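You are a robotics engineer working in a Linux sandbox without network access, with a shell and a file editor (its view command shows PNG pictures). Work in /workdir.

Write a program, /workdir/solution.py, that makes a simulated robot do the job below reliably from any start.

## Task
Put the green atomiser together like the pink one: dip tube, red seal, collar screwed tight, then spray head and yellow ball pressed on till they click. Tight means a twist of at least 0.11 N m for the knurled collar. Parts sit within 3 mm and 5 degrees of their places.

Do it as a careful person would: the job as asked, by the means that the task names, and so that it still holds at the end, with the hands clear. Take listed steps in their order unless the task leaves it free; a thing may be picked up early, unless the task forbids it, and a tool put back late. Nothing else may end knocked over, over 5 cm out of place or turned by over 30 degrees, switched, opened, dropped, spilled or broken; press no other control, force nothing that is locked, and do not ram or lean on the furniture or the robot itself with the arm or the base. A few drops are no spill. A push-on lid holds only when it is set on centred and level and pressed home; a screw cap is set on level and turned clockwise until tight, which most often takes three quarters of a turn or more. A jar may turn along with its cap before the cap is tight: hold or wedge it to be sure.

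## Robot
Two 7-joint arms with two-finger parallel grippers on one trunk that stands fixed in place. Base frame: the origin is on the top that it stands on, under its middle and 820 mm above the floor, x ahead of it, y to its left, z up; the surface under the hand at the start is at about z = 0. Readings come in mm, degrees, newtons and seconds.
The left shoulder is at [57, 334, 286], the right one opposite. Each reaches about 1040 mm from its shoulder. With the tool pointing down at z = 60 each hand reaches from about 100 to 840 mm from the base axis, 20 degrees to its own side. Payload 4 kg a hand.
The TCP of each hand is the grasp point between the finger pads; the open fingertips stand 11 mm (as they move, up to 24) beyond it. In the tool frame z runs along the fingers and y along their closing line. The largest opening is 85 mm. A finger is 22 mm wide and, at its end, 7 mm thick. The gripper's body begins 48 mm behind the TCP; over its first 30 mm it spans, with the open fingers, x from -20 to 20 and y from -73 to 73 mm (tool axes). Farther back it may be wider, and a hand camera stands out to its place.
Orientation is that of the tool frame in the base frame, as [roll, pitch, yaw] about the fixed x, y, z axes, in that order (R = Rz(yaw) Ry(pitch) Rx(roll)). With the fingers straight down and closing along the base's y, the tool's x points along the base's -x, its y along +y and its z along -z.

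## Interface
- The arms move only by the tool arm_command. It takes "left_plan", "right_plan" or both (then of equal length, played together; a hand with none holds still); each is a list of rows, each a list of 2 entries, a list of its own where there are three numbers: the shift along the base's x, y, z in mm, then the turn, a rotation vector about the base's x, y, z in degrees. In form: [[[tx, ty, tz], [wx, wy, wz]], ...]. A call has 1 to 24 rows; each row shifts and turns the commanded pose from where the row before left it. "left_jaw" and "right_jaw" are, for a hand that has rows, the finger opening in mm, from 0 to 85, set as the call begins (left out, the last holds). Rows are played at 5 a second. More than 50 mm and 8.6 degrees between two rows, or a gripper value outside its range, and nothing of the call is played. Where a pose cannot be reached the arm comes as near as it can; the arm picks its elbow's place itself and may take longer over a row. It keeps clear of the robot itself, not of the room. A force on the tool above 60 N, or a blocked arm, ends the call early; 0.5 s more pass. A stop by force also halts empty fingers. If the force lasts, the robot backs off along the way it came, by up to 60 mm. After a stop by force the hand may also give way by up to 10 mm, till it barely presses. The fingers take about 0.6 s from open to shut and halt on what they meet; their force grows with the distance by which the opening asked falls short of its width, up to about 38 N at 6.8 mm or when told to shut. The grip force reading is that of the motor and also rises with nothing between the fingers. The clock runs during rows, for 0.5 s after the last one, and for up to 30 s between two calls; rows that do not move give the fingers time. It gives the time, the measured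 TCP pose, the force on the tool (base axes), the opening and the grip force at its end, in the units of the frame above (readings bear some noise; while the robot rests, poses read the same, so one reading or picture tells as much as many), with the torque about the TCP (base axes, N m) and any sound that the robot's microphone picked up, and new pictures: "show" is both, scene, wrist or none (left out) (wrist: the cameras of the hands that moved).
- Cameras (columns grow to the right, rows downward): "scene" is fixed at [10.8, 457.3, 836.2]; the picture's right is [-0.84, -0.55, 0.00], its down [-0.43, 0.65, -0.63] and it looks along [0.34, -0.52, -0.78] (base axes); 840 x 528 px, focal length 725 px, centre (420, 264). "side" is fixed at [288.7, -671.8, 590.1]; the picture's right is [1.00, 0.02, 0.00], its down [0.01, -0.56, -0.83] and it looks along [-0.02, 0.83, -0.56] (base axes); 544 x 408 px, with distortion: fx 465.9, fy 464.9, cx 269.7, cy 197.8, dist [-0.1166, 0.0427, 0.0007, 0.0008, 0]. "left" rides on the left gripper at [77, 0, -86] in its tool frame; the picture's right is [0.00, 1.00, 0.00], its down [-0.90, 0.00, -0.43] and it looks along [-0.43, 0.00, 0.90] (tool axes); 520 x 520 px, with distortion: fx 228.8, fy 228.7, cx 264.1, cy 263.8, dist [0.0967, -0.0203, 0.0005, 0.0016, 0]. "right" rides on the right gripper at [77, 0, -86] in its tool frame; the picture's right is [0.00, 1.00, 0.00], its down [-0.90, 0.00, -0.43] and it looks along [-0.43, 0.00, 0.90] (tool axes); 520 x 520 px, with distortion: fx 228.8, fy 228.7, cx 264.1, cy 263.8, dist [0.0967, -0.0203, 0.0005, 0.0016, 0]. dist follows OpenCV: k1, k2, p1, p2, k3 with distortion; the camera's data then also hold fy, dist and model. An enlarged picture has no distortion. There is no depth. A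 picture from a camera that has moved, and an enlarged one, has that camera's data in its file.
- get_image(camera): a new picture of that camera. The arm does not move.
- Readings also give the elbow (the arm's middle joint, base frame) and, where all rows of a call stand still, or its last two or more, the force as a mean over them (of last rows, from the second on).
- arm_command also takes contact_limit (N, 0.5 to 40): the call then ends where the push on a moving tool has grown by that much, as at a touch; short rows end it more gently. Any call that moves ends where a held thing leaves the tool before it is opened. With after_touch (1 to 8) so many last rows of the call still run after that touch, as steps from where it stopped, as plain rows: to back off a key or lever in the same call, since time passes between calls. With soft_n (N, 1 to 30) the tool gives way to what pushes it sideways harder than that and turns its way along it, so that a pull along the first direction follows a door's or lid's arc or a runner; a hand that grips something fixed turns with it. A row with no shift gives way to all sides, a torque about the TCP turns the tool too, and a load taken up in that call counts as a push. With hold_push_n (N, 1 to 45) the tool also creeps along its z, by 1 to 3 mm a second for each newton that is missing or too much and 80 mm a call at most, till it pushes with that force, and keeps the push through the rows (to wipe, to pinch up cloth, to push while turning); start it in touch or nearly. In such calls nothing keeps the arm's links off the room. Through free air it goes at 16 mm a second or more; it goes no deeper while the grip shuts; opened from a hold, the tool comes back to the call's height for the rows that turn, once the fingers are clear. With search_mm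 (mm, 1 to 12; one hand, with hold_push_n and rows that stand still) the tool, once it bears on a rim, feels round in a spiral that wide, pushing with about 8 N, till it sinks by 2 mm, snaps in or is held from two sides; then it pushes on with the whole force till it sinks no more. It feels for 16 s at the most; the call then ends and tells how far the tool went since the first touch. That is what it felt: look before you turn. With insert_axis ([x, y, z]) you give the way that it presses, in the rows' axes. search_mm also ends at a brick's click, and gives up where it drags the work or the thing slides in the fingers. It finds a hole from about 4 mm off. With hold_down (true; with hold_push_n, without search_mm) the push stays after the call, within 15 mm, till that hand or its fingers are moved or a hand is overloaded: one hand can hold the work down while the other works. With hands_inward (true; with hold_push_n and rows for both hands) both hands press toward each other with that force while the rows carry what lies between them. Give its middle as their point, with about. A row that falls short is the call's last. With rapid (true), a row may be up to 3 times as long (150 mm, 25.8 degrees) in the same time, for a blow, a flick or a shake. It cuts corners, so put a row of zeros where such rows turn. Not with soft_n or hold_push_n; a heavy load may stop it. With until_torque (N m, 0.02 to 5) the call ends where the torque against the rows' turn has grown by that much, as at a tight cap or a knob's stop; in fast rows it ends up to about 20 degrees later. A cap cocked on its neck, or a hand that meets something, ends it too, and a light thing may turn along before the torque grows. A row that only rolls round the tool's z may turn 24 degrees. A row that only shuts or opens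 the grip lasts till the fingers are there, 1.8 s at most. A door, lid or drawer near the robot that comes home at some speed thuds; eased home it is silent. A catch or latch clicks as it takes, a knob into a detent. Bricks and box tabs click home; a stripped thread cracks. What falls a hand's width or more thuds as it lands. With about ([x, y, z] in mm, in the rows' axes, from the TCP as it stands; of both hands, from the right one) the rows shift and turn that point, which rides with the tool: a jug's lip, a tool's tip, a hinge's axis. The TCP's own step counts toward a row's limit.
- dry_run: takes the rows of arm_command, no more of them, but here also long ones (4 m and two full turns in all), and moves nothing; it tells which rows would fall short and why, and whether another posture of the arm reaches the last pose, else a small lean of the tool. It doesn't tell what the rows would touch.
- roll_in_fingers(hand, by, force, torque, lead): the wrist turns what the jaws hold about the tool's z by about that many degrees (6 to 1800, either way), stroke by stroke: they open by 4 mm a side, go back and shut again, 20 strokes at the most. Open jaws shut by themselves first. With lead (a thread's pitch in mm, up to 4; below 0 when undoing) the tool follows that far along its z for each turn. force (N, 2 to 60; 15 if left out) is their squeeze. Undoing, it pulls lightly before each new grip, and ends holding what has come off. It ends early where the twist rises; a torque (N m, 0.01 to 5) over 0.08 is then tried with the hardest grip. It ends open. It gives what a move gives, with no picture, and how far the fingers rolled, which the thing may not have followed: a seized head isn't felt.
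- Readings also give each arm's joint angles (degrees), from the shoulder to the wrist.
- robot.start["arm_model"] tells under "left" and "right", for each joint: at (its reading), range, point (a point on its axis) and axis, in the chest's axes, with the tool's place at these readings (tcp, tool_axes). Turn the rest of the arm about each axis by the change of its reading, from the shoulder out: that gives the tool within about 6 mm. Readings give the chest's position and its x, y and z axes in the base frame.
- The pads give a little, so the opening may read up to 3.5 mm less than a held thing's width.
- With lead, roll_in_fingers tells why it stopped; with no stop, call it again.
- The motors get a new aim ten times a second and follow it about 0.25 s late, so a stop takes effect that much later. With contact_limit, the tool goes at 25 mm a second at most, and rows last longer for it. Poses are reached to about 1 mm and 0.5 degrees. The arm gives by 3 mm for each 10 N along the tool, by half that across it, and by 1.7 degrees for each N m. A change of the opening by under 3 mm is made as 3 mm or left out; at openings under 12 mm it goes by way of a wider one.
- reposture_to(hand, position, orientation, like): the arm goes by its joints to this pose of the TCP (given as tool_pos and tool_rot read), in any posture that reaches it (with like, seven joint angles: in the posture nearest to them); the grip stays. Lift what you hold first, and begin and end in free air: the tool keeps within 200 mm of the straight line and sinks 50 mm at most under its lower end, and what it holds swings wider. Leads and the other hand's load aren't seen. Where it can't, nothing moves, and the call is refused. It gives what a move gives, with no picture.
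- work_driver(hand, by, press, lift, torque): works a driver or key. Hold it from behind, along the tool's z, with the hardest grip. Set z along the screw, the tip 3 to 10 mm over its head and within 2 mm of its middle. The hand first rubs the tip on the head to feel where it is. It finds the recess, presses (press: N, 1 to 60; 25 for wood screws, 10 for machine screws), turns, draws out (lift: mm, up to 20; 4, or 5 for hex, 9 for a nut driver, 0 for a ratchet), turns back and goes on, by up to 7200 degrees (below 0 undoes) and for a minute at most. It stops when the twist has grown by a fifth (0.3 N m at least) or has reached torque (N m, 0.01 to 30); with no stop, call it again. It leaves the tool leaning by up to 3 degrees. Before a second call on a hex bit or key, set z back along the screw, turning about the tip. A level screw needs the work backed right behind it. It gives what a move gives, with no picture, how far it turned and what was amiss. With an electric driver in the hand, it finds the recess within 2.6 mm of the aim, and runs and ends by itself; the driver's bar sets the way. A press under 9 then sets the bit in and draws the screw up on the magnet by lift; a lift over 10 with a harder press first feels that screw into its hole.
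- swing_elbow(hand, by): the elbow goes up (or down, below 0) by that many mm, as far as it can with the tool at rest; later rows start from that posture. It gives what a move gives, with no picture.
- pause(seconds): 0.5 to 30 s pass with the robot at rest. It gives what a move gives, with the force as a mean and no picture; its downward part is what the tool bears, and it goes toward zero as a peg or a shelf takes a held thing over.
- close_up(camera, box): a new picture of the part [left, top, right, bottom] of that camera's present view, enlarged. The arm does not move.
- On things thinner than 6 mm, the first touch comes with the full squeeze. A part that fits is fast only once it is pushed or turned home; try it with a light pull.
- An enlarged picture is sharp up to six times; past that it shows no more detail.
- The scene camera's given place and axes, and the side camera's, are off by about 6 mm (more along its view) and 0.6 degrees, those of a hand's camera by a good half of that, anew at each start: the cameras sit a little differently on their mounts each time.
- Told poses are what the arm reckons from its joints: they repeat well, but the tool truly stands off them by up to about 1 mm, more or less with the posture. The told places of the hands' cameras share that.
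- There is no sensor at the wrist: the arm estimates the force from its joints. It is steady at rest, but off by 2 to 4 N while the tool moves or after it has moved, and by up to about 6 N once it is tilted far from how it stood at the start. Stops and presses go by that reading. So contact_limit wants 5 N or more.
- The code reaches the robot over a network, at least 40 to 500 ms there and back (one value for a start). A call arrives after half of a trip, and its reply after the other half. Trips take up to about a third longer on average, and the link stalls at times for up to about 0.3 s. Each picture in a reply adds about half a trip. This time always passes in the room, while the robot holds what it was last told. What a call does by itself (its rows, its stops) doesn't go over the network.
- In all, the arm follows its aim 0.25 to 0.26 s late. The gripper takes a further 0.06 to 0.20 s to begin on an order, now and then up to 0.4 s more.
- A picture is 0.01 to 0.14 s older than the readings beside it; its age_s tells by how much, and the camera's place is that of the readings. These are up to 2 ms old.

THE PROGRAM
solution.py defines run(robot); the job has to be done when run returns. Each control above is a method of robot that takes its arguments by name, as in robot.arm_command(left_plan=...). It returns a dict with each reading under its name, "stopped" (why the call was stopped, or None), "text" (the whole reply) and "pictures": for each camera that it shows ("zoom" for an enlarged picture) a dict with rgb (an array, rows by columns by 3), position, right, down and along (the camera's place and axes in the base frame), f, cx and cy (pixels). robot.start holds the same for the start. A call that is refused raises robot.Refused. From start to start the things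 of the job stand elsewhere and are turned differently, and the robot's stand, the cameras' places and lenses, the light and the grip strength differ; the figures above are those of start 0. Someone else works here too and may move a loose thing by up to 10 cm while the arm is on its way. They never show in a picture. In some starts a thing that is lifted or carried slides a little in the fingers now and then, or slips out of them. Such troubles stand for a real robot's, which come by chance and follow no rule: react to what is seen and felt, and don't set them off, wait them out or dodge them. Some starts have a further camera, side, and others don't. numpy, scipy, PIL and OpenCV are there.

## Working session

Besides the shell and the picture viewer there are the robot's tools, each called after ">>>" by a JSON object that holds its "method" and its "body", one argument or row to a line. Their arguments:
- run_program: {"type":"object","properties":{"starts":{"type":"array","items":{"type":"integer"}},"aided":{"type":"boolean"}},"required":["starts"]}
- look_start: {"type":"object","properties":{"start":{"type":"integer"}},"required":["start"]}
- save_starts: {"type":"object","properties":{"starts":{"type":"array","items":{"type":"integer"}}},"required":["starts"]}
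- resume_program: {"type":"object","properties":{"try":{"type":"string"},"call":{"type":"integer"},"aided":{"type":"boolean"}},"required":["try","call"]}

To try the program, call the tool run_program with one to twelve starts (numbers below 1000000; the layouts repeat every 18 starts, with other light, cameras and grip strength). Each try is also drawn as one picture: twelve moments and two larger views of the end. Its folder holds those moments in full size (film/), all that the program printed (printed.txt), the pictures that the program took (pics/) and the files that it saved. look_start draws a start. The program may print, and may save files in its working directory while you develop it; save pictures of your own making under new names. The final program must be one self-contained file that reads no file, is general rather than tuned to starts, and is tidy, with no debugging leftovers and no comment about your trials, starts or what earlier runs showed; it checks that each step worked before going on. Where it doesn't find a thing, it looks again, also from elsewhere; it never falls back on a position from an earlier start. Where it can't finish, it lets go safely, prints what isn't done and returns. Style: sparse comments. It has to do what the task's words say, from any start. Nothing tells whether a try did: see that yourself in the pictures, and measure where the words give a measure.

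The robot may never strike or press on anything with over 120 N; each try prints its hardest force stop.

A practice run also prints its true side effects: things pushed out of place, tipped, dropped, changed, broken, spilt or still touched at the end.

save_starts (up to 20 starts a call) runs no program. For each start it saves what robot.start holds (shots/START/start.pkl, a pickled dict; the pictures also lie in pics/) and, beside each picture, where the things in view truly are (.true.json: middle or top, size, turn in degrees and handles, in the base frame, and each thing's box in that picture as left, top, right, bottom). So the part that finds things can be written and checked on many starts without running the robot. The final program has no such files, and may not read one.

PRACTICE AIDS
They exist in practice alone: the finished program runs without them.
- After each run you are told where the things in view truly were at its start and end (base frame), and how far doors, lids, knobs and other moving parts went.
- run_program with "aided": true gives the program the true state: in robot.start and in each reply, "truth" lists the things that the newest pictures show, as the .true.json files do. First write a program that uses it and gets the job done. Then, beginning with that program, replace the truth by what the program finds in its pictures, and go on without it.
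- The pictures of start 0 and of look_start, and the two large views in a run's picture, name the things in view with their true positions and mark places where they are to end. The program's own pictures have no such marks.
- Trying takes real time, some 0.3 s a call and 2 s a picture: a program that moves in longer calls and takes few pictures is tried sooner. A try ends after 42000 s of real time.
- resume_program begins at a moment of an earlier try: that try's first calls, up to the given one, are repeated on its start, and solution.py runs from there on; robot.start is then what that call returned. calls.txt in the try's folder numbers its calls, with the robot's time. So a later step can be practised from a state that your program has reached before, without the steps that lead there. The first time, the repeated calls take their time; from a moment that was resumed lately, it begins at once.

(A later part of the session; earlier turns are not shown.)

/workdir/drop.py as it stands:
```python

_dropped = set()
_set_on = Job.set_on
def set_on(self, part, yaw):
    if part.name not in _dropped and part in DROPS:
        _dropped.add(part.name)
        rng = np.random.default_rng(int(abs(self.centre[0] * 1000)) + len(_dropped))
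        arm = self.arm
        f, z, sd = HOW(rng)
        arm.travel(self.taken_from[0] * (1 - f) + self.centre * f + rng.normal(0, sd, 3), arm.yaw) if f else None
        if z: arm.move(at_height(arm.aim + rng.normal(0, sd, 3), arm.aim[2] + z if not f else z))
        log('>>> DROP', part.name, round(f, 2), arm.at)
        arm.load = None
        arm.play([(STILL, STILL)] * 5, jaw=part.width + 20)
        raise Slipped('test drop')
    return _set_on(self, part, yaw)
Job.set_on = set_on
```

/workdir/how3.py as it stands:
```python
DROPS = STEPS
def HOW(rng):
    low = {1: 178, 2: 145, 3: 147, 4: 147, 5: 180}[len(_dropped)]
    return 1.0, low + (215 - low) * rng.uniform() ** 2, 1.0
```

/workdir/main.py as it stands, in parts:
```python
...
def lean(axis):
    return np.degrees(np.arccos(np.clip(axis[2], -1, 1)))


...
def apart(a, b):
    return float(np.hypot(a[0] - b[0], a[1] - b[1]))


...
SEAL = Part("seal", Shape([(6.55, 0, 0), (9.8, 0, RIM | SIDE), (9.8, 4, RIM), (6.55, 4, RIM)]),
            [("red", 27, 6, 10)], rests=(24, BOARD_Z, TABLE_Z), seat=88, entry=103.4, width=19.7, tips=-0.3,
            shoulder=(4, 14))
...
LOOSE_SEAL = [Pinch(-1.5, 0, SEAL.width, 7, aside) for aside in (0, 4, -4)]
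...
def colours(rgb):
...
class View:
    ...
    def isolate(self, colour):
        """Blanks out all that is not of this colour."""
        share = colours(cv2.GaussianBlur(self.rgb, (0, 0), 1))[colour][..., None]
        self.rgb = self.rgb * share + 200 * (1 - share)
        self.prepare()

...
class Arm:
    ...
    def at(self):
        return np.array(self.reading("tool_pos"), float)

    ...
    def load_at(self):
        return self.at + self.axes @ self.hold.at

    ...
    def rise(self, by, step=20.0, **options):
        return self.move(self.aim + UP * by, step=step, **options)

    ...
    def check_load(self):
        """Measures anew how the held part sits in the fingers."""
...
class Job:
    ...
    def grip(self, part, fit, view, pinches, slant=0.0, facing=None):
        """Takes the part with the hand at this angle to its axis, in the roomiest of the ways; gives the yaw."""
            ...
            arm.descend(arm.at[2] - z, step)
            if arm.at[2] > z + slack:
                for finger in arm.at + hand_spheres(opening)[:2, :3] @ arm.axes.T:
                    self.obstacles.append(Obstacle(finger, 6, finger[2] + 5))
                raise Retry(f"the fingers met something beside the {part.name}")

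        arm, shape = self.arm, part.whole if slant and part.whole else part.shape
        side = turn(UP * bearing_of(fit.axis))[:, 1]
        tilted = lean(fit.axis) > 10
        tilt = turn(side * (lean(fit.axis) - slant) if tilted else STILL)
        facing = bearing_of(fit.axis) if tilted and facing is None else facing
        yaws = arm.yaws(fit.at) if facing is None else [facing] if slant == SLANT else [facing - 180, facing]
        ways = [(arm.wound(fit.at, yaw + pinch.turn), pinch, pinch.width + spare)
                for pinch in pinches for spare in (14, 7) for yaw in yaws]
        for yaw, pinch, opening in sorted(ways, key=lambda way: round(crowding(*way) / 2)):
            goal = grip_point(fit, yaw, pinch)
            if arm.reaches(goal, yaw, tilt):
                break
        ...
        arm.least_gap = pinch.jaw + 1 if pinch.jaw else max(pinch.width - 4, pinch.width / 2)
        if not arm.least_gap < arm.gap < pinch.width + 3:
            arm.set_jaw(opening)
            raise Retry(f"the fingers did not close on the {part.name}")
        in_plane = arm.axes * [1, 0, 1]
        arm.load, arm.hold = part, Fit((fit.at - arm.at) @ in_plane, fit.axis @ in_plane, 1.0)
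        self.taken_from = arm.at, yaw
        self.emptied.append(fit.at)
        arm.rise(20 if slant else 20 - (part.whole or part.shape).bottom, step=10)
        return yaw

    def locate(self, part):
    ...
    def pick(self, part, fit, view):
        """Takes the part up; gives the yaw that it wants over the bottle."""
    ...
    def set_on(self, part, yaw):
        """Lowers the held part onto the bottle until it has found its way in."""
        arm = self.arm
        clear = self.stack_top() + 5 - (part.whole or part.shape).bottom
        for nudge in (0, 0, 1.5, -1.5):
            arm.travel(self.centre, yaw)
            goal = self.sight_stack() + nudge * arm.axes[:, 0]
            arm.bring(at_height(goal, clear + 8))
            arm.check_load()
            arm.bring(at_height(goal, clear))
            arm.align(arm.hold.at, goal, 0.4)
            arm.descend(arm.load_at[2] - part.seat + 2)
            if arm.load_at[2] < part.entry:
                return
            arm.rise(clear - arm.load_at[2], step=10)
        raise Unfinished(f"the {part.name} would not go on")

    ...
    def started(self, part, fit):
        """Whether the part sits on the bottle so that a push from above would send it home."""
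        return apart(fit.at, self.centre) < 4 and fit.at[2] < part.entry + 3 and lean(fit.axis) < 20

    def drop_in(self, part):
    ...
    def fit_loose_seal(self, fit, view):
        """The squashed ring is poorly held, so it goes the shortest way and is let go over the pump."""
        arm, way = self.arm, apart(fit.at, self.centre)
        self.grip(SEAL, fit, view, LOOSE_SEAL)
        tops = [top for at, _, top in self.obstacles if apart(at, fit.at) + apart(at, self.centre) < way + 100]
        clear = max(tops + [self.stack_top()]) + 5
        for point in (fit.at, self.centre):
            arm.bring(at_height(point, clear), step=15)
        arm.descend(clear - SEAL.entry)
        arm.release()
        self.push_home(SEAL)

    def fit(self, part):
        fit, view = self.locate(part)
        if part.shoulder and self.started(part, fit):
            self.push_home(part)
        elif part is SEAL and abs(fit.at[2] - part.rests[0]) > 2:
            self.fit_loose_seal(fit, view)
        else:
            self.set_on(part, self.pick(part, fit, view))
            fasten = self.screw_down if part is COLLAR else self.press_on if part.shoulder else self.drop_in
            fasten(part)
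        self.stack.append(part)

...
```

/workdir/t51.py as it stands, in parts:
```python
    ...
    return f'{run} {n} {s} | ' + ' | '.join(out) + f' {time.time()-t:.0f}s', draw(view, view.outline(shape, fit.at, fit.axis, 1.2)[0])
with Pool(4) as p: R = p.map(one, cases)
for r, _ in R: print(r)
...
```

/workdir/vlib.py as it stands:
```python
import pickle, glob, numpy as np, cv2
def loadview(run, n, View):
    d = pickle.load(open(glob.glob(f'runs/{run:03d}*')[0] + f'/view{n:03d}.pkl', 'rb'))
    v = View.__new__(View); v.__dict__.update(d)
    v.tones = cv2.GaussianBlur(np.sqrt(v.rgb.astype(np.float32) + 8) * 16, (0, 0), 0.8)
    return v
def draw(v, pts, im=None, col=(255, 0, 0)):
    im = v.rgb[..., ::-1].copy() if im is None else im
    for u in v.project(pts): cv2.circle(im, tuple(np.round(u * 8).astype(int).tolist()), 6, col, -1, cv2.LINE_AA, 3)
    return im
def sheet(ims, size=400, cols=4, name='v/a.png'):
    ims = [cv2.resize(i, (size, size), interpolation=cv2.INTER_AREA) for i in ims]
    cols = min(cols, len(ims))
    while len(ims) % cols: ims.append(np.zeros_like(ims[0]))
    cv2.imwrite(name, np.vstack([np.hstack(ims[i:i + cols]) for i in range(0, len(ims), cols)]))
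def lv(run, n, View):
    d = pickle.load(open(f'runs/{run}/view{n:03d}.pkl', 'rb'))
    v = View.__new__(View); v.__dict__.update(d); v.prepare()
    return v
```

```bash
cd /workdir && python3 - <<'EOF'
s = open('main.py').read()
def rep(a, b, n=1):
    global s
    assert s.count(a) == n, (a, s.count(a))
    s = s.replace(a, b)
rep('''        """Blanks out all that is not of this colour."""
        share = colours(cv2.GaussianBlur(self.rgb, (0, 0), 1))[colour][..., None]
        self.rgb = self.rgb * share + 200 * (1 - share)
''', '''        """Blurs away all that is not of this colour or right beside it."""
        near = np.clip(8 * cv2.GaussianBlur(colours(self.rgb)[colour].astype(np.float32), (0, 0), 4), 0, 1)[..., None]
        self.rgb = near * self.rgb + (1 - near) * cv2.GaussianBlur(self.rgb, (0, 0), 12)
''')
open('main.py', 'w').write(s)
EOF
sed -i "s/with Pool(4) as p: R = p.map(one, cases)/with Pool(2) as p: R = p.map(one, [c for i, c in enumerate(cases) if i == 0 or c[3] != cases[i-1][3]], 1)/" t51.py; python3 t51.py | cut -c4-
```

```text
_start0 26 ([301, -86, 90], 0) | [301. -87.  90.] t0 0.76 0s
_start2 23 ([305, 16, 90], 0) | [305.  16.  90.] t0 0.72 0s
_start5 23 ([234, -40, 90], 0) | [233. -39.  89.] t0 0.75 0s
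_start7 24 ([290, -103, 90], 0) | [ 291. -103.   90.] t1 0.73 0s
_start0 41 ([301, -86, 104], 0) | [301. -86. 104.] t0 0.95 0s
_start0 42 ([302, -86, 90], 0) | [303. -87.  90.] t0 0.79 0s
_start5 37 ([232, -39, 103], 19) | [231. -39. 102.] t4 0.54 | [232. -39. 102.] t21 0.94 15s
_start5 39 ([232, -38, 90], 0) | [232. -38.  89.] t0 0.76 0s
_start6 73 ([293, -26, 104], 0) | [293. -27. 104.] t0 0.96 0s
_start6 74 ([293, -26, 90], 0) | [293. -26.  89.] t0 0.71 0s
_start7 42 ([291, -103, 104], 2) | [ 292. -103.  104.] t2 0.97 0s
_start7 43 ([291, -103, 90], 0) | [ 292. -103.   89.] t1 0.71 0s
_start9 38 ([314, 11, 102], 30) | [313.  11. 102.] t4 0.51 | [314.  11. 101.] t29 0.93 15s
_start9 40 ([313, 11, 101], 36) | [315.  12.  95.] t4 0.33 | [313.  11. 101.] t37 0.78 15s
_start9 41 ([315, 11, 101], 36) | [315.  11.  96.] t4 0.30 | [315.  11.  99.] t34 0.78 15s
_start1 29 ([319, -2, 103], 153) | [320.  -2. 102.] t4 0.47 | [319.  -2. 103.] t28 0.71 15s
_start1 31 ([318, -3, 104], 176) | [319.  -3. 103.] t2 0.74 0s
_start1 32 ([318, -3, 90], 180) | [319.  -3.  89.] t0 0.61 | [319.  -3.  90.] t0 0.63 15s
_start10 31 ([302, -69, 103], 25) | [302. -69. 100.] t0 0.47 | [301. -69. 101.] t24 0.91 15s
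_start10 33 ([303, -70, 104], 0) | [302. -70. 103.] t0 0.96 0s
_start10 34 ([303, -70, 90], 0) | [302. -71.  89.] t0 0.73 0s
_start11 25 ([273, -25, 103], 22) | [273. -24. 103.] t0 0.45 | [273. -24. 104.] t21 0.91 15s
_start11 28 ([273, -24, 104], 5) | [273. -24. 104.] t4 0.96 0s
_start11 29 ([273, -25, 90], 0) | [273. -24.  90.] t0 0.71 0s
_start3 25 ([321, -36, 103], 22) | [322. -36. 103.] t4 0.44 | [322. -36. 102.] t22 0.95 16s
_start3 28 ([321, -36, 104], 4) | [321. -36. 104.] t3 0.95 0s
_start3 29 ([321, -37, 90], 0) | [321. -36.  89.] t0 0.76 0s
_start9 26 ([343, -59, 14], 1) | [313.  12.  88.] t0 0.16 | [313.  12.  88.] t14 0.19 15s
_start9 27 ([343, -59, 14], 0) | [313.  12.  88.] t0 0.16 | [313.  12.  88.] t14 0.20 15s
_start9 32 ([313, 11, 103], 21) | [313.  11. 103.] t5 0.56 | [313.  11. 102.] t31 0.83 15s
_start9 33 ([314, 12, 101], 37) | [314.  13.  97.] t4 0.33 | [314.  12.  99.] t35 0.86 15s
_start9 36 ([314, 11, 104], 7) | [314.  11. 103.] t6 0.89 0s
_start9 37 ([314, 11, 90], 0) | [314.  11.  89.] t0 0.71 0s
_start12 32 ([308, -105, 103], 11) | [ 308. -105.  104.] t7 0.72 0s
_start12 34 ([308, -106, 101], 36) | [ 310. -106.   96.] t3 0.33 | [ 308. -106.  101.] t37 0.78 15s
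_start12 37 ([308, -105, 103], 4) | [ 308. -106.  102.] t3 0.87 0s
_start12 38 ([309, -104, 90], 0) | [ 309. -104.   90.] t0 0.61 | [ 309. -104.   89.] t0 0.61 15s
_start13 25 ([304, -12, 109], 54) | [301. -14.  88.] t0 0.19 | [305. -11. 107.] t54 0.64 15s
_start14 27 ([309, -66, 103], 17) | [309. -66. 102.] t0 0.42 | [309. -66. 104.] t18 0.88 15s
_start15 26 ([290, -123, 102], 36) | [ 290. -124.  101.] t4 0.26 | [ 291. -124.   99.] t35 0.75 15s
_start16 25 ([297, -26, 102], 27) | [297. -26. 102.] t3 0.51 | [297. -26. 102.] t27 0.94 15s
_start16 27 ([297, -27, 102], 4) | [296. -27. 102.] t4 0.95 0s
_start16 28 ([297, -27, 90], 0) | [296. -27.  90.] t0 0.78 0s
```

```bash
cd /workdir && python3 - <<'EOF'
s = open('main.py').read()
def rep(a, b, n=1):
    global s
    assert s.count(a) == n, (a, s.count(a))
    s = s.replace(a, b)
rep('''        arm.rise(20 if slant else 20 - (part.whole or part.shape).bottom, step=10)
        return yaw
''', '''        if not started:
            arm.rise(20 if slant else 20 - (part.whole or part.shape).bottom, step=10)
        return yaw
''')
rep('''        tilted = lean(fit.axis) > 10
''', '''        tilted, started = lean(fit.axis) > 10, self.started(part, fit)
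''')
rep('''        """Whether the part sits on the bottle so that a push from above would send it home."""
        return apart(fit.at, self.centre) < 4 and fit.at[2] < part.entry + 3 and lean(fit.axis) < 20
''', '''        """Whether the part has found its way in on the bottle, so that it must not be lifted again."""
        level = lean(fit.axis) < (20 if part.crown else 10)
        return level and apart(fit.at, self.centre) < 4 and fit.at[2] < part.entry + 3
''')
rep('''            self.set_on(part, self.pick(part, fit, view))
''', '''            yaw = self.pick(part, fit, view)
            if not self.started(part, fit):
                self.set_on(part, yaw)
''')
rep('''            if arm.load_at[2] < part.entry:
                return
''', '''            if arm.load_at[2] > part.entry:
                arm.check_load()
            if arm.load_at[2] < part.entry:
                return
''')
rep('''self.grip(SEAL, fit, view, LOOSE_SEAL)''', '''self.grip(SEAL, fit, view, LOOSE_SEAL, max(0, lean(fit.axis) - 35))''')
open('main.py', 'w').write(s)
EOF
cat main.py dev2.py drop.py how3.py > solution.py
```

```text
(no output)
```

>>> {"method": "run_program", "body": {
  "starts": [12,13,14,15,16],
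  "aided": true
}}

```text
start 12: the program ran to its end; ended at 910 s after 463 calls; force stops 0; side effects: none; picture: runs/050_start12/film.png
truly, at the start (base frame, mm): dip tube middle [387.0, 108.0, 56.0], turned -96.0 degrees; neck seal middle [370.0, 185.0, 26.0], turned -96.0 degrees; knurled collar middle [283.0, 170.0, 21.0], turned -96.0 degrees; spray head middle [288.0, -188.0, 26.0], turned -96.0 degrees; squeeze ball middle [237.0, -256.0, 36.0], turned -96.0 degrees; toothbrush charger plug middle [643.0, -287.0, 260.0], turned -96.0 degrees; curling wand plug middle [633.0, -377.0, 260.0], turned -96.0 degrees; ring box middle [574.0, -301.0, 497.0], turned -95.0 degrees; nail lamp button middle [539.0, -200.0, 109.0], slid to -0.0 (shut 0.0, open 3.0); ring box lid middle [573.0, -301.0, 519.0], turned to -0.0 degrees (shut 0.0, open 115.0); nail lamp plug middle [665.0, -88.0, 260.0], turned -96.0 degrees; toothbrush charger cord middle [630.0, -272.0, 85.0]; nail lamp middle [525.0, -144.0, 53.0], turned -96.0 degrees; finished pink atomiser middle [341.0, -264.0, 92.0], turned -96.0 degrees; curling wand cord middle [516.0, -370.0, 49.0]; wax warmer plug middle [687.0, 110.0, 260.0], turned -96.0 degrees
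truly, at the end (base frame, mm): dip tube middle [309.0, -105.0, 72.0], turned -176.0 degrees; neck seal middle [309.0, -104.0, 90.0], turned -125.0 degrees; knurled collar middle [309.0, -104.0, 86.0], turned -115.0 degrees; spray head middle [305.0, -104.0, 118.0], turned -96.0 degrees; squeeze ball middle [308.0, -104.0, 147.0], turned 174.0 degrees; lavender oil bottle pump middle [336.0, -621.0, 157.0], slid to -0.0 (shut 0.0, open 14.0); lavender oil bottle middle [343.0, -622.0, 67.0], turned -96.0 degrees; oil diffuser lid middle [478.0, -621.0, 108.0], turned to -0.0 degrees (shut 0.0, open 100.0); curling wand switch middle [244.0, -425.0, 44.0], turned to -0.0 degrees (shut 0.0, open 50.0); diffuser button middle [407.0, -613.0, 21.0], slid to -0.0 (shut 0.0, open 3.0); curling wand middle [238.0, -525.0, 18.0], turned -96.0 degrees; rechargeable cell middle [348.0, -437.0, 8.0], turned -76.0 degrees; hot roller middle [420.0, 411.0, 30.0], turned 84.0 degrees; sprung minus contact middle [471.0, -460.0, 24.0], slid to -0.0 (shut 0.0, open 4.0); oil diffuser middle [475.0, -621.0, 45.0], turned -96.0 degrees; hair dryer switch middle [407.0, 355.0, 48.0], turned to -0.0 degrees (shut 0.0, open 50.0)
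truly, parts that move: nail lamp button slides from 0 (shut) to 3 (open) mm: -0 at the start, -0 to -0 on the way, -0 at the end; ring box lid turns from 0 (shut) to 115 (open) degrees: -0 at the start, -0 to -0 on the way, -0 at the end; hair dryer switch turns from 0 (shut) to 50 (open) degrees: -0 at the start, -0 to -0 on the way, -0 at the end; ultrasonic cleaner lid turns from 0 (shut) to 100 (open) degrees: -0 at the start, -0 to -0 on the way, -0 at the end; cleaner start button slides from 0 (shut) to 3 (open) mm: -0 at the start, -0 to -0 on the way, -0 at the end; oil diffuser lid turns from 0 (shut) to 100 (open) degrees: -0 at the start, -0 to -0 on the way, -0 at the end; diffuser button slides from 0 (shut) to 3 (open) mm: -0 at the start, -0 to -0 on the way, -0 at the end; sprung minus contact slides from 0 (shut) to 4 (open) mm: -0 at the start, -0 to -0 on the way, -0 at the end
Starting over: test drop.
Starting over: test drop.
[ WARN:0@293.369] global loadsave.cpp:1063 imwrite_ Unsupported depth image for selected encoder is fallbacked to CV_8U.
Starting over: test drop.
Starting over: test drop.
Starting over: the spray head had fallen over and now lies in the open.
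Starting over: the spray head has been stood up.
Starting over: test drop.
Starting over: the ball had fallen over and now lies in the open.
Starting over: the ball has been stood up.
The atomiser is put together.

start 13: the program ran to its end; ended at 503 s after 311 calls; force stops 0; side effects: none; picture: runs/050_start13/film.png
truly, at the start (base frame, mm): dip tube middle [333.0, 211.0, 56.0], turned -84.0 degrees; neck seal middle [299.0, 283.0, 26.0], turned -84.0 degrees; knurled collar middle [218.0, 249.0, 21.0], turned -84.0 degrees; spray head middle [301.0, -99.0, 26.0], turned -84.0 degrees; squeeze ball middle [265.0, -177.0, 36.0], turned -84.0 degrees; roller heater lid middle [474.0, 428.0, 102.0], turned to -0.0 degrees (shut 0.0, open 95.0); nail lamp button middle [549.0, -57.0, 109.0], slid to -0.0 (shut 0.0, open 3.0); wax warmer cord middle [609.0, 288.0, 83.0]; roller heater plug middle [599.0, 508.0, 260.0], turned -84.0 degrees; green atomiser bottle middle [302.0, -14.0, 49.0], turned -84.0 degrees; finished pink atomiser middle [369.0, -162.0, 92.0], turned -84.0 degrees; roller heater switch middle [413.0, 346.0, 28.0], turned to -0.0 degrees (shut 0.0, open 50.0); wax heat dial middle [402.0, 194.0, 40.0], turned to 0.0 degrees (shut 0.0, open 140.0); wax warmer middle [490.0, 203.0, 38.0], turned -84.0 degrees; roller heater middle [474.0, 428.0, 35.0], turned -84.0 degrees; nail lamp middle [523.0, -4.0, 53.0], turned -84.0 degrees
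truly, at the end (base frame, mm): dip tube middle [302.0, -13.0, 72.0], turned -19.0 degrees; neck seal middle [302.0, -12.0, 90.0], turned -33.0 degrees; knurled collar middle [302.0, -13.0, 86.0], turned -98.0 degrees; spray head middle [298.0, -13.0, 118.0], turned -86.0 degrees; squeeze ball middle [302.0, -13.0, 147.0], turned -85.0 degrees; lavender oil bottle pump middle [442.0, -511.0, 157.0], slid to -0.0 (shut 0.0, open 14.0); ultrasonic cleaner lid middle [428.0, 670.0, 99.0], turned to -0.0 degrees (shut 0.0, open 100.0); hair dryer switch middle [298.0, 457.0, 48.0], turned to -0.0 degrees (shut 0.0, open 50.0); lavender oil bottle middle [448.0, -510.0, 67.0], turned -84.0 degrees; hot roller middle [299.0, 514.0, 30.0], turned 96.0 degrees; roller heater lid middle [474.0, 428.0, 102.0], turned to -0.0 degrees (shut 0.0, open 95.0); cleaner start button middle [362.0, 612.0, 25.0], slid to -0.0 (shut 0.0, open 3.0); hair dryer plug middle [590.0, 587.0, 260.0], turned -84.0 degrees; hair dryer middle [284.0, 422.0, 36.0], turned -84.0 degrees; roller heater plug middle [599.0, 508.0, 260.0], turned -84.0 degrees; hair dryer cord middle [505.0, 579.0, 56.0]
truly, parts that move: roller heater lid turns from 0 (shut) to 95 (open) degrees: -0 at the start, -0 to -0 on the way, -0 at the end; nail lamp button slides from 0 (shut) to 3 (open) mm: -0 at the start, -0 to -0 on the way, -0 at the end; roller heater switch turns from 0 (shut) to 50 (open) degrees: -0 at the start, -0 to -0 on the way, -0 at the end; wax heat dial turns from 0 (shut) to 140 (open) degrees: 0 at the start, 0 to 0 on the way, 0 at the end; hair dryer switch turns from 0 (shut) to 50 (open) degrees: -0 at the start, -0 to -0 on the way, -0 at the end; make-up lamp switch turns from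 0 (shut) to 50 (open) degrees: 50 at the start, 50 to 50 on the way, 50 at the end; ultrasonic cleaner lid turns from 0 (shut) to 100 (open) degrees: -0 at the start, -0 to -0 on the way, -0 at the end; cleaner start button slides from 0 (shut) to 3 (open) mm: -0 at the start, -0 to -0 on the way, -0 at the end
Starting over: test drop.
Starting over: test drop.
[ WARN:0@201.012] global loadsave.cpp:1063 imwrite_ Unsupported depth image for selected encoder is fallbacked to CV_8U.
Starting over: test drop.
Starting over: test drop.
Starting over: test drop.
The atomiser is put together.

start 14: the program ran to its end; ended at 514 s after 284 calls; force stops 0; side effects: none; picture: runs/050_start14/film.png
truly, at the start (base frame, mm): dip tube middle [367.0, 153.0, 56.0], turned -91.0 degrees; neck seal middle [343.0, 228.0, 26.0], turned -91.0 degrees; knurled collar middle [258.0, 205.0, 21.0], turned -91.0 degrees; spray head middle [295.0, -151.0, 26.0], turned -91.0 degrees; squeeze ball middle [250.0, -223.0, 36.0], turned -91.0 degrees; nail lamp button middle [547.0, -140.0, 109.0], slid to -0.0 (shut 0.0, open 3.0); nail lamp plug middle [662.0, -17.0, 260.0], turned -91.0 degrees; toothbrush charger plug middle [658.0, -217.0, 260.0], turned -91.0 degrees; nail lamp middle [528.0, -85.0, 53.0], turned -91.0 degrees; wax warmer plug middle [665.0, 183.0, 260.0], turned -91.0 degrees; finished pink atomiser middle [355.0, -222.0, 92.0], turned -91.0 degrees; green atomiser bottle middle [308.0, -66.0, 49.0], turned -91.0 degrees; curling wand plug middle [656.0, -307.0, 260.0], turned -91.0 degrees; toothbrush charger cord middle [643.0, -204.0, 85.0]; nail lamp cord middle [647.0, -9.0, 81.0]; curling wand cord middle [539.0, -312.0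, 49.0]
truly, at the end (base frame, mm): dip tube middle [309.0, -66.0, 72.0], turned -114.0 degrees; neck seal middle [309.0, -66.0, 90.0], turned -85.0 degrees; knurled collar middle [308.0, -66.0, 86.0], turned -104.0 degrees; spray head middle [305.0, -66.0, 118.0], turned -91.0 degrees; squeeze ball middle [308.0, -66.0, 147.0], turned -91.0 degrees; lavender oil bottle pump middle [383.0, -577.0, 157.0], slid to -0.0 (shut 0.0, open 14.0); lavender oil bottle middle [389.0, -577.0, 67.0], turned -91.0 degrees; oil diffuser lid middle [524.0, -565.0, 108.0], turned to -0.0 degrees (shut 0.0, open 100.0); hot roller middle [372.0, 458.0, 30.0], turned 89.0 degrees; ultrasonic cleaner lid middle [521.0, 595.0, 99.0], turned to -0.0 degrees (shut 0.0, open 100.0); hair dryer switch middle [364.0, 401.0, 48.0], turned to -0.0 degrees (shut 0.0, open 50.0); cleaner start button middle [448.0, 547.0, 25.0], slid to -0.0 (shut 0.0, open 3.0); curling wand middle [276.0, -490.0, 18.0], turned -91.0 degrees; curling wand switch middle [272.0, -390.0, 44.0], turned to -0.0 degrees (shut 0.0, open 50.0); diffuser button middle [452.0, -564.0, 21.0], slid to -0.0 (shut 0.0, open 3.0); hair dryer middle [346.0, 368.0, 36.0], turned -91.0 degrees
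truly, parts that move: nail lamp button slides from 0 (shut) to 3 (open) mm: -0 at the start, -0 to -0 on the way, -0 at the end; ultrasonic cleaner lid turns from 0 (shut) to 100 (open) degrees: -0 at the start, -0 to -0 on the way, -0 at the end; hair dryer switch turns from 0 (shut) to 50 (open) degrees: -0 at the start, -0 to -0 on the way, -0 at the end; cleaner start button slides from 0 (shut) to 3 (open) mm: -0 at the start, -0 to -0 on the way, -0 at the end; lavender oil bottle pump slides from 0 (shut) to 14 (open) mm: -0 at the start, -0 to -0 on the way, -0 at the end; oil diffuser lid turns from 0 (shut) to 100 (open) degrees: -0 at the start, -0 to -0 on the way, -0 at the end; curling wand switch turns from 0 (shut) to 50 (open) degrees: -0 at the start, -0 to -0 on the way, -0 at the end; wax heat dial turns from 0 (shut) to 140 (open) degrees: 0 at the start, 0 to 0 on the way, 0 at the end
Starting over: test drop.
Starting over: test drop.
[ WARN:0@225.551] global loadsave.cpp:1063 imwrite_ Unsupported depth image for selected encoder is fallbacked to CV_8U.
Starting over: test drop.
Starting over: test drop.
Starting over: test drop.
The atomiser is put together.

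start 15: the program ran to its end; ended at 563 s after 321 calls; force stops 0; side effects: none; picture: runs/050_start15/film.png
truly, at the start (base frame, mm): dip tube middle [381.0, 83.0, 56.0], turned -100.0 degrees; neck seal middle [369.0, 161.0, 26.0], turned -100.0 degrees; knurled collar middle [281.0, 151.0, 21.0], turned -100.0 degrees; spray head middle [264.0, -206.0, 26.0], turned -100.0 degrees; squeeze ball middle [208.0, -271.0, 36.0], turned -100.0 degrees; ring box middle [541.0, -337.0, 497.0], turned -98.0 degrees; ring box lid middle [540.0, -337.0, 519.0], turned to -0.0 degrees (shut 0.0, open 115.0); wax warmer plug middle [680.0, 66.0, 260.0], turned -100.0 degrees; toothbrush charger plug middle [611.0, -328.0, 260.0], turned -100.0 degrees; wax heat dial middle [443.0, 47.0, 40.0], turned to 0.0 degrees (shut 0.0, open 140.0); wax warmer middle [530.0, 32.0, 38.0], turned -100.0 degrees; roller heater lid middle [578.0, 252.0, 102.0], turned to -0.0 degrees (shut 0.0, open 95.0); nail lamp button middle [513.0, -234.0, 109.0], slid to -0.0 (shut 0.0, open 3.0); curling wand plug middle [596.0, -416.0, 260.0], turned -100.0 degrees; roller heater switch middle [496.0, 190.0, 28.0], turned to -0.0 degrees (shut 0.0, open 50.0); nail lamp plug middle [646.0, -131.0, 260.0], turned -100.0 degrees
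truly, at the end (base frame, mm): dip tube middle [290.0, -125.0, 72.0], turned -98.0 degrees; neck seal middle [289.0, -125.0, 90.0], turned -100.0 degrees; knurled collar middle [290.0, -124.0, 86.0], turned -118.0 degrees; spray head middle [286.0, -124.0, 118.0], turned -99.0 degrees; squeeze ball middle [289.0, -125.0, 147.0], turned -101.0 degrees; lavender oil bottle pump middle [284.0, -641.0, 157.0], slid to -0.0 (shut 0.0, open 14.0); oil diffuser lid middle [425.0, -650.0, 108.0], turned to -0.0 degrees (shut 0.0, open 100.0); lavender oil bottle middle [290.0, -642.0, 67.0], turned -100.0 degrees; oil diffuser plug middle [561.0, -613.0, 260.0], turned -100.0 degrees; battery charger plug middle [585.0, -480.0, 260.0], turned -100.0 degrees; diffuser button middle [354.0, -638.0, 21.0], slid to -0.0 (shut 0.0, open 3.0); sprung minus contact middle [428.0, -489.0, 24.0], slid to -0.0 (shut 0.0, open 4.0); rechargeable cell middle [307.0, -458.0, 8.0], turned -80.0 degrees; curling wand switch middle [204.0, -439.0, 44.0], turned to -0.0 degrees (shut 0.0, open 50.0); oil diffuser middle [422.0, -650.0, 45.0], turned -100.0 degrees; battery charger middle [441.0, -491.0, 14.0], turned -100.0 degrees
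truly, parts that move: ring box lid turns from 0 (shut) to 115 (open) degrees: -0 at the start, -0 to -0 on the way, -0 at the end; wax heat dial turns from 0 (shut) to 140 (open) degrees: 0 at the start, 0 to 0 on the way, 0 at the end; roller heater lid turns from 0 (shut) to 95 (open) degrees: -0 at the start, -0 to -0 on the way, -0 at the end; nail lamp button slides from 0 (shut) to 3 (open) mm: -0 at the start, -0 to -0 on the way, -0 at the end; roller heater switch turns from 0 (shut) to 50 (open) degrees: -0 at the start, -0 to -0 on the way, -0 at the end; hair dryer switch turns from 0 (shut) to 50 (open) degrees: -0 at the start, -0 to -0 on the way, -0 at the end; cleaner start button slides from 0 (shut) to 3 (open) mm: -0 at the start, -0 to -0 on the way, -0 at the end; ultrasonic cleaner lid turns from 0 (shut) to 100 (open) degrees: -0 at the start, -0 to -0 on the way, -0 at the end
Starting over: test drop.
Starting over: test drop.
[ WARN:0@234.957] global loadsave.cpp:1063 imwrite_ Unsupported depth image for selected encoder is fallbacked to CV_8U.
Starting over: test drop.
Starting over: test drop.
Starting over: test drop.
The atomiser is put together.

start 16: the program ran to its end; ended at 901 s after 504 calls; force stops 0; side effects: none; picture: runs/050_start16/film.png
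truly, at the start (base frame, mm): dip tube middle [336.0, 197.0, 56.0], turned -86.0 degrees; neck seal middle [306.0, 270.0, 26.0], turned -86.0 degrees; knurled collar middle [223.0, 239.0, 21.0], turned -86.0 degrees; spray head middle [293.0, -112.0, 26.0], turned -86.0 degrees; squeeze ball middle [254.0, -188.0, 36.0], turned -86.0 degrees; wax warmer plug middle [631.0, 253.0, 260.0], turned -86.0 degrees; roller heater lid middle [486.0, 408.0, 102.0], turned to -0.0 degrees (shut 0.0, open 95.0); nail lamp button middle [542.0, -79.0, 109.0], slid to -0.0 (shut 0.0, open 3.0); wax warmer cord middle [616.0, 263.0, 83.0]; nail lamp plug middle [645.0, 54.0, 260.0], turned -86.0 degrees; green atomiser bottle middle [297.0, -26.0, 49.0], turned -86.0 degrees; roller heater switch middle [422.0, 329.0, 28.0], turned to -0.0 degrees (shut 0.0, open 50.0); finished pink atomiser middle [358.0, -177.0, 92.0], turned -86.0 degrees; wax heat dial middle [405.0, 177.0, 40.0], turned to 0.0 degrees (shut 0.0, open 140.0); wax warmer middle [493.0, 183.0, 38.0], turned -86.0 degrees; ring box middle [593.0, -171.0, 497.0], turned -84.0 degrees
truly, at the end (base frame, mm): dip tube middle [298.0, -25.0, 72.0], turned -54.0 degrees; neck seal middle [297.0, -26.0, 90.0], turned -79.0 degrees; knurled collar middle [298.0, -26.0, 86.0], turned 55.0 degrees; spray head middle [294.0, -25.0, 118.0], turned -86.0 degrees; squeeze ball middle [298.0, -25.0, 147.0], turned -56.0 degrees; lavender oil bottle pump middle [418.0, -529.0, 157.0], slid to -0.0 (shut 0.0, open 14.0); lavender oil bottle middle [424.0, -529.0, 67.0], turned -86.0 degrees; ultrasonic cleaner lid middle [450.0, 651.0, 99.0], turned to -0.0 degrees (shut 0.0, open 100.0); hair dryer switch middle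 [311.0, 444.0, 48.0], turned to -0.0 degrees (shut 0.0, open 50.0); hot roller middle [314.0, 501.0, 30.0], turned 94.0 degrees; cleaner start button middle [382.0, 596.0, 25.0], slid to -0.0 (shut 0.0, open 3.0); roller heater lid middle [486.0, 408.0, 102.0], turned to -0.0 degrees (shut 0.0, open 95.0); hair dryer middle [296.0, 410.0, 36.0], turned -86.0 degrees; oil diffuser lid middle [557.0, -504.0, 108.0], turned to -0.0 degrees (shut 0.0, open 100.0); curling wand middle [303.0, -452.0, 18.0], turned -86.0 degrees; ultrasonic cleaner middle [446.0, 651.0, 48.0], turned -86.0 degrees
truly, parts that move: roller heater lid turns from 0 (shut) to 95 (open) degrees: -0 at the start, -0 to -0 on the way, -0 at the end; nail lamp button slides from 0 (shut) to 3 (open) mm: -0 at the start, -0 to -0 on the way, -0 at the end; roller heater switch turns from 0 (shut) to 50 (open) degrees: -0 at the start, -0 to -0 on the way, -0 at the end; wax heat dial turns from 0 (shut) to 140 (open) degrees: 0 at the start, 0 to 0 on the way, 0 at the end; hair dryer switch turns from 0 (shut) to 50 (open) degrees: -0 at the start, -0 to -0 on the way, -0 at the end; ultrasonic cleaner lid turns from 0 (shut) to 100 (open) degrees: -0 at the start, -0 to -0 on the way, -0 at the end; cleaner start button slides from 0 (shut) to 3 (open) mm: -0 at the start, -0 to -0 on the way, -0 at the end; oil diffuser lid turns from 0 (shut) to 100 (open) degrees: -0 at the start, -0 to -0 on the way, -0 at the end
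Starting over: test drop.
Starting over: test drop.
[ WARN:0@220.222] global loadsave.cpp:1063 imwrite_ Unsupported depth image for selected encoder is fallbacked to CV_8U.
Starting over: test drop.
Starting over: test drop.
Starting over: the spray head had fallen over and now lies in the open.
Starting over: the spray head has been stood up.
Starting over: test drop.
Starting over: the ball had fallen over and now lies in the open.
Starting over: the ball has been stood up.
The atomiser is put together.
```

```bash
cd /workdir && python3 sm.py '050*' | grep -v -E "^ M|dip:" | sed 's/<Starting over: test drop.>//g; s/Starting over: //g' | cut -c1-600
```

```text
## 050_start12 ['#463', '910s']
  seal: .95 rg19.2 <DROP seal 1.0 [ 308.8 -103.9  160.9]>  z98.1 l8,0 .76 push_ z97.9 l8,0 .77 {stopped in row 1 (right hand): the held thing left the tool; the commanded pose is now the} z87.4 l-0,-0 .73 .90
  coll: .87 rg29.7 <DROP collar 1.0 [ 308.3 -103.5  162.2]>  z83.5 l-0,0 .93
  coll: .89 rg30.0 screw r500 r462! r9! z77.0 l-0,-0 .86 .90
  spra: .90 lg18.1 <DROP spray head 1.0 [ 310.8 -100.4  211.9]>  z113.2 l-0,-0 .09 z101.0 l-20,10 .32 .29
  spra:
  spra: z21.0 l16,55 .90 lg27.3 T38.8 <the spray head had fallen over and now lies in the open.> .24
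  spra:
  spra: z21.1 l-57,6 .89 rg18.1 H(-2.9,0.2,24.3 l-36,-1 .90) T38.0 <the spray head has been stood up.> .96
  spra: .88 rg18.1 set_o .84 H(0.2,0.1,26.7 l-0,-0 .94) T137.3 press push_ z108.4 l2,-0 .93 snap@23 z103.8 l0,-0 .94 strai .71 .00
  ball: .88 lg30.0 <DROP ball 1.0 [ 310.8 -104.1  187.2]> thud@-1  z123.8 l2,-3 .17 z122.1 l-36,18 .38 .51
  ball:
  ball: z15.0 l-54,-19 .94 rg30.0 T43.9 <the ball had fallen over and now lies in the open.> .51
  ball:
  ball: z26.5 l-57,6 .88 rg30.5 H(19.5,-0.1,40.2 l-37,0 .87) T54.4 <the ball has been stood up.> .00
  ball: .88 rg30.0 set_o .95 H(0.5,-0.2,42.9 l-0,0 .93) T168.2 press snap@26 push_ z124.1 l1,-0 .98 strai .66 <The atomiser is put together.>
   T p tube [309,-105,72] y-176 t0; k seal [309,-104,90] y-125 t0; collar [309,-104,86] y-115 t0; y head [305,-104,118] y-96 t0; e ball [308,-104,147] y174 t0; bottle [309,-104,49] y-96 t0
## 050_start13 ['#311', '503s']
  seal: .99 rg19.2 <DROP seal 1.0 [301.6 -13.6 190. ]>  z95.3 l-0,-0 .39 z96.7 l12,12 .76 z98.5 l14,14 .79 push_ z98.8 l1,2 .94 z88.1 l-0,-0 .78 .83
  coll: .90 rg29.6 <DROP collar 1.0 [300.3 -13.4 183.2]>  z83.3 l0,-0 .92
  coll: .92 rg28.9 screw r500 r468! r2! z77.3 l0,-0 .85 .87
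  spra: .89 lg18.1 <DROP spray head 1.0 [299.9 -13.1 150. ]>  z110.4 l-4,6 .62 push_ z111.7 l-5,5 .66 snap@23 z103.8 l-1,-2 .92 strai .72 lg6.1 z104.2 l0,-1 .95 .74 lg6.1 z104.2 l-0,-0 .94 .74 .00
  ball: .81 lg30.4 <DROP ball 1.0 [303.1 -13.  180.1]>  z125.5 l1,-0 .00 push_ z125.6 l1,-0 .00 snap@16 z124.3 l1,0 .99 strai .64 <The atomiser is put together.>
   T p tube [302,-13,72] y-19 t0; k seal [302,-12,90] y-33 t0; collar [302,-13,86] y-98 t0; y head [298,-13,118] y-86 t1; e ball [302,-13,147] y-85 t1; bottle [302,-13,49] y-83 t0
## 050_start14 ['#284', '514s']
  seal: .98 rg19.6 <DROP seal 1.0 [308.5 -60.7 184. ]>  z99.4 l0,6 .92 push_ z99.4 l0,6 .93 z87.8 l-0,0 .71 .88
  coll: .85 rg30.0 <DROP collar 1.0 [309.1 -66.6 159.8]>  z83.5 l-0,0 .92
  coll: .90 rg30.0 screw r500 r473! r2! z77.3 l-0,0 .86 .94
  spra: .92 lg18.1 <DROP spray head 1.0 [307.3 -65.4 186.4]>  z111.9 l-6,3 .78 push_ z112.0 l-7,3 .84 snap@26 z104.7 l-4,-6 .93 strai .73 lg6.0 z104.8 l-2,-0 .91 .76 .00
  ball: .87 lg30.0 <DROP ball 1.0 [309.3 -65.3 177.8]>  z125.7 l-0,-0 .98 push_ z125.7 l-0,-0 .97 snap@28 {stopped in row 1 (left hand): the held thing left the tool; the commanded pose is now the } z124.0 l-0,0 .97 strai .65 <The atomiser is put together.>
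   T p tube [309,-66,72] y-114 t0; k seal [309,-66,90] y-85 t0; collar [308,-66,86] y-104 t0; y head [305,-66,118] y-91 t2; e ball [308,-66,147] y-91 t2; bottle [308,-66,49] y-90 t0
## 050_start15 ['#321', '563s']
  seal: .90 rg19.1 <DROP seal 1.0 [ 285.6 -125.2  146.9]>  z101.3 l-4,-4 .56 z100.4 l-11,-10 .90 z100.6 l-11,-11 .89 push_ z100.5 l-2,-3 .93 z87.1 l0,0 .68 .76
  coll: .69 rg29.6 <DROP collar 1.0 [ 287.5 -123.4  188.6]>  z83.3 l0,-0 .89
  coll: .86 rg30.0 screw r500 r473! r9! z77.2 l0,-0 .83 .93
  spra: .88 lg18.1 <DROP spray head 1.0 [ 289.1 -124.2  202.1]>  z111.5 l-3,5 .96 push_ z111.5 l-3,5 .96 snap@19 z104.5 l-3,-2 .95 strai .72 lg6.1 z104.6 l-1,-0 .97 .74 .00
  ball: .84 lg30.0 <DROP ball 1.0 [ 289.9 -124.6  191.1]>  z125.9 l1,0 .00 push_ z125.7 l1,0 .00 snap@27 z124.3 l1,0 .98 strai .66 <The atomiser is put together.>
   T p tube [290,-125,72] y-98 t0; k seal [289,-125,90] y-100 t0; collar [290,-124,86] y-118 t0; y head [286,-124,118] y-99 t1; e ball [289,-125,147] y-101 t1; bottle [290,-124,49] y-99 t0
## 050_start16 ['#504', '901s']
  seal: .99 rg19.6 <DROP seal 1.0 [296.5 -28.5 159.6]>  z98.5 l-3,-4 .42 z99.9 l-7,-29 .85 z100.2 l-6,-30 .94 push_ z101.2 l-1,-4 .94 z88.0 l0,0 .77 .89
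  coll: .82 rg29.1 <DROP collar 1.0 [299.5 -25.  174.4]>  z85.6 l3,4 .40 z87.3 l15,8 .93
  coll: z87.5 l15,8 .92 rg29.1 set_o .79 H(0.2,0.4,26.7 l0,-0 .96) T109.9 screw r500 r468! r2! z77.0 l0,0 .86 .91
  spra: .92 lg18.0 <DROP spray head 1.0 [299.8 -27.9 149. ]> thud@1  z113.3 l-0,0 .18 z109.2 l-29,-2 .35 .28
  spra:
  spra: z21.0 l33,47 .93 lg27.2 T39.0 <the spray head had fallen over and now lies in the open.> .33
  spra:
  spra: z21.1 l-57,-5 .90 rg18.0 H(-2.9,0.7,24.6 l-37,-1 .90) T37.8 <the spray head has been stood up.> .97
  spra: .93 rg18.0 set_o .84 H(0.4,-0.3,26.5 l-0,-0 .91) T137.5 press push_ z108.7 l2,1 .95 snap@30 z103.7 l1,-0 .96 strai .74 .00
  ball: .93 lg30.0 <DROP ball 1.0 [298.2 -27.2 202.3]> thud@1  z124.4 l3,-3 .22 z122.9 l-36,-18 .39 .80
  ball:
  ball: z14.9 l-43,38 .94 rg30.0 T42.5 <the ball had fallen over and now lies in the open.> .53
  ball:
  ball: z25.8 l-57,-4 .87 rg30.4 H(18.6,-0.3,40.1 l-39,0 .85) T53.4 <the ball has been stood up.> .00
  ball: .87 rg30.0 set_o .96 H(0.5,0.0,42.6 l-0,0 .96) T167.6 press snap@25 push_ z124.2 l1,0 .98 strai .67 <The atomiser is put together.>
   T p tube [298,-25,72] y-54 t0; k seal [297,-26,90] y-79 t0; collar [298,-26,86] y55 t0; y head [294,-25,118] y-86 t0; e ball [298,-25,147] y-56 t0; bottle [298,-26,49] y-86 t0
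```

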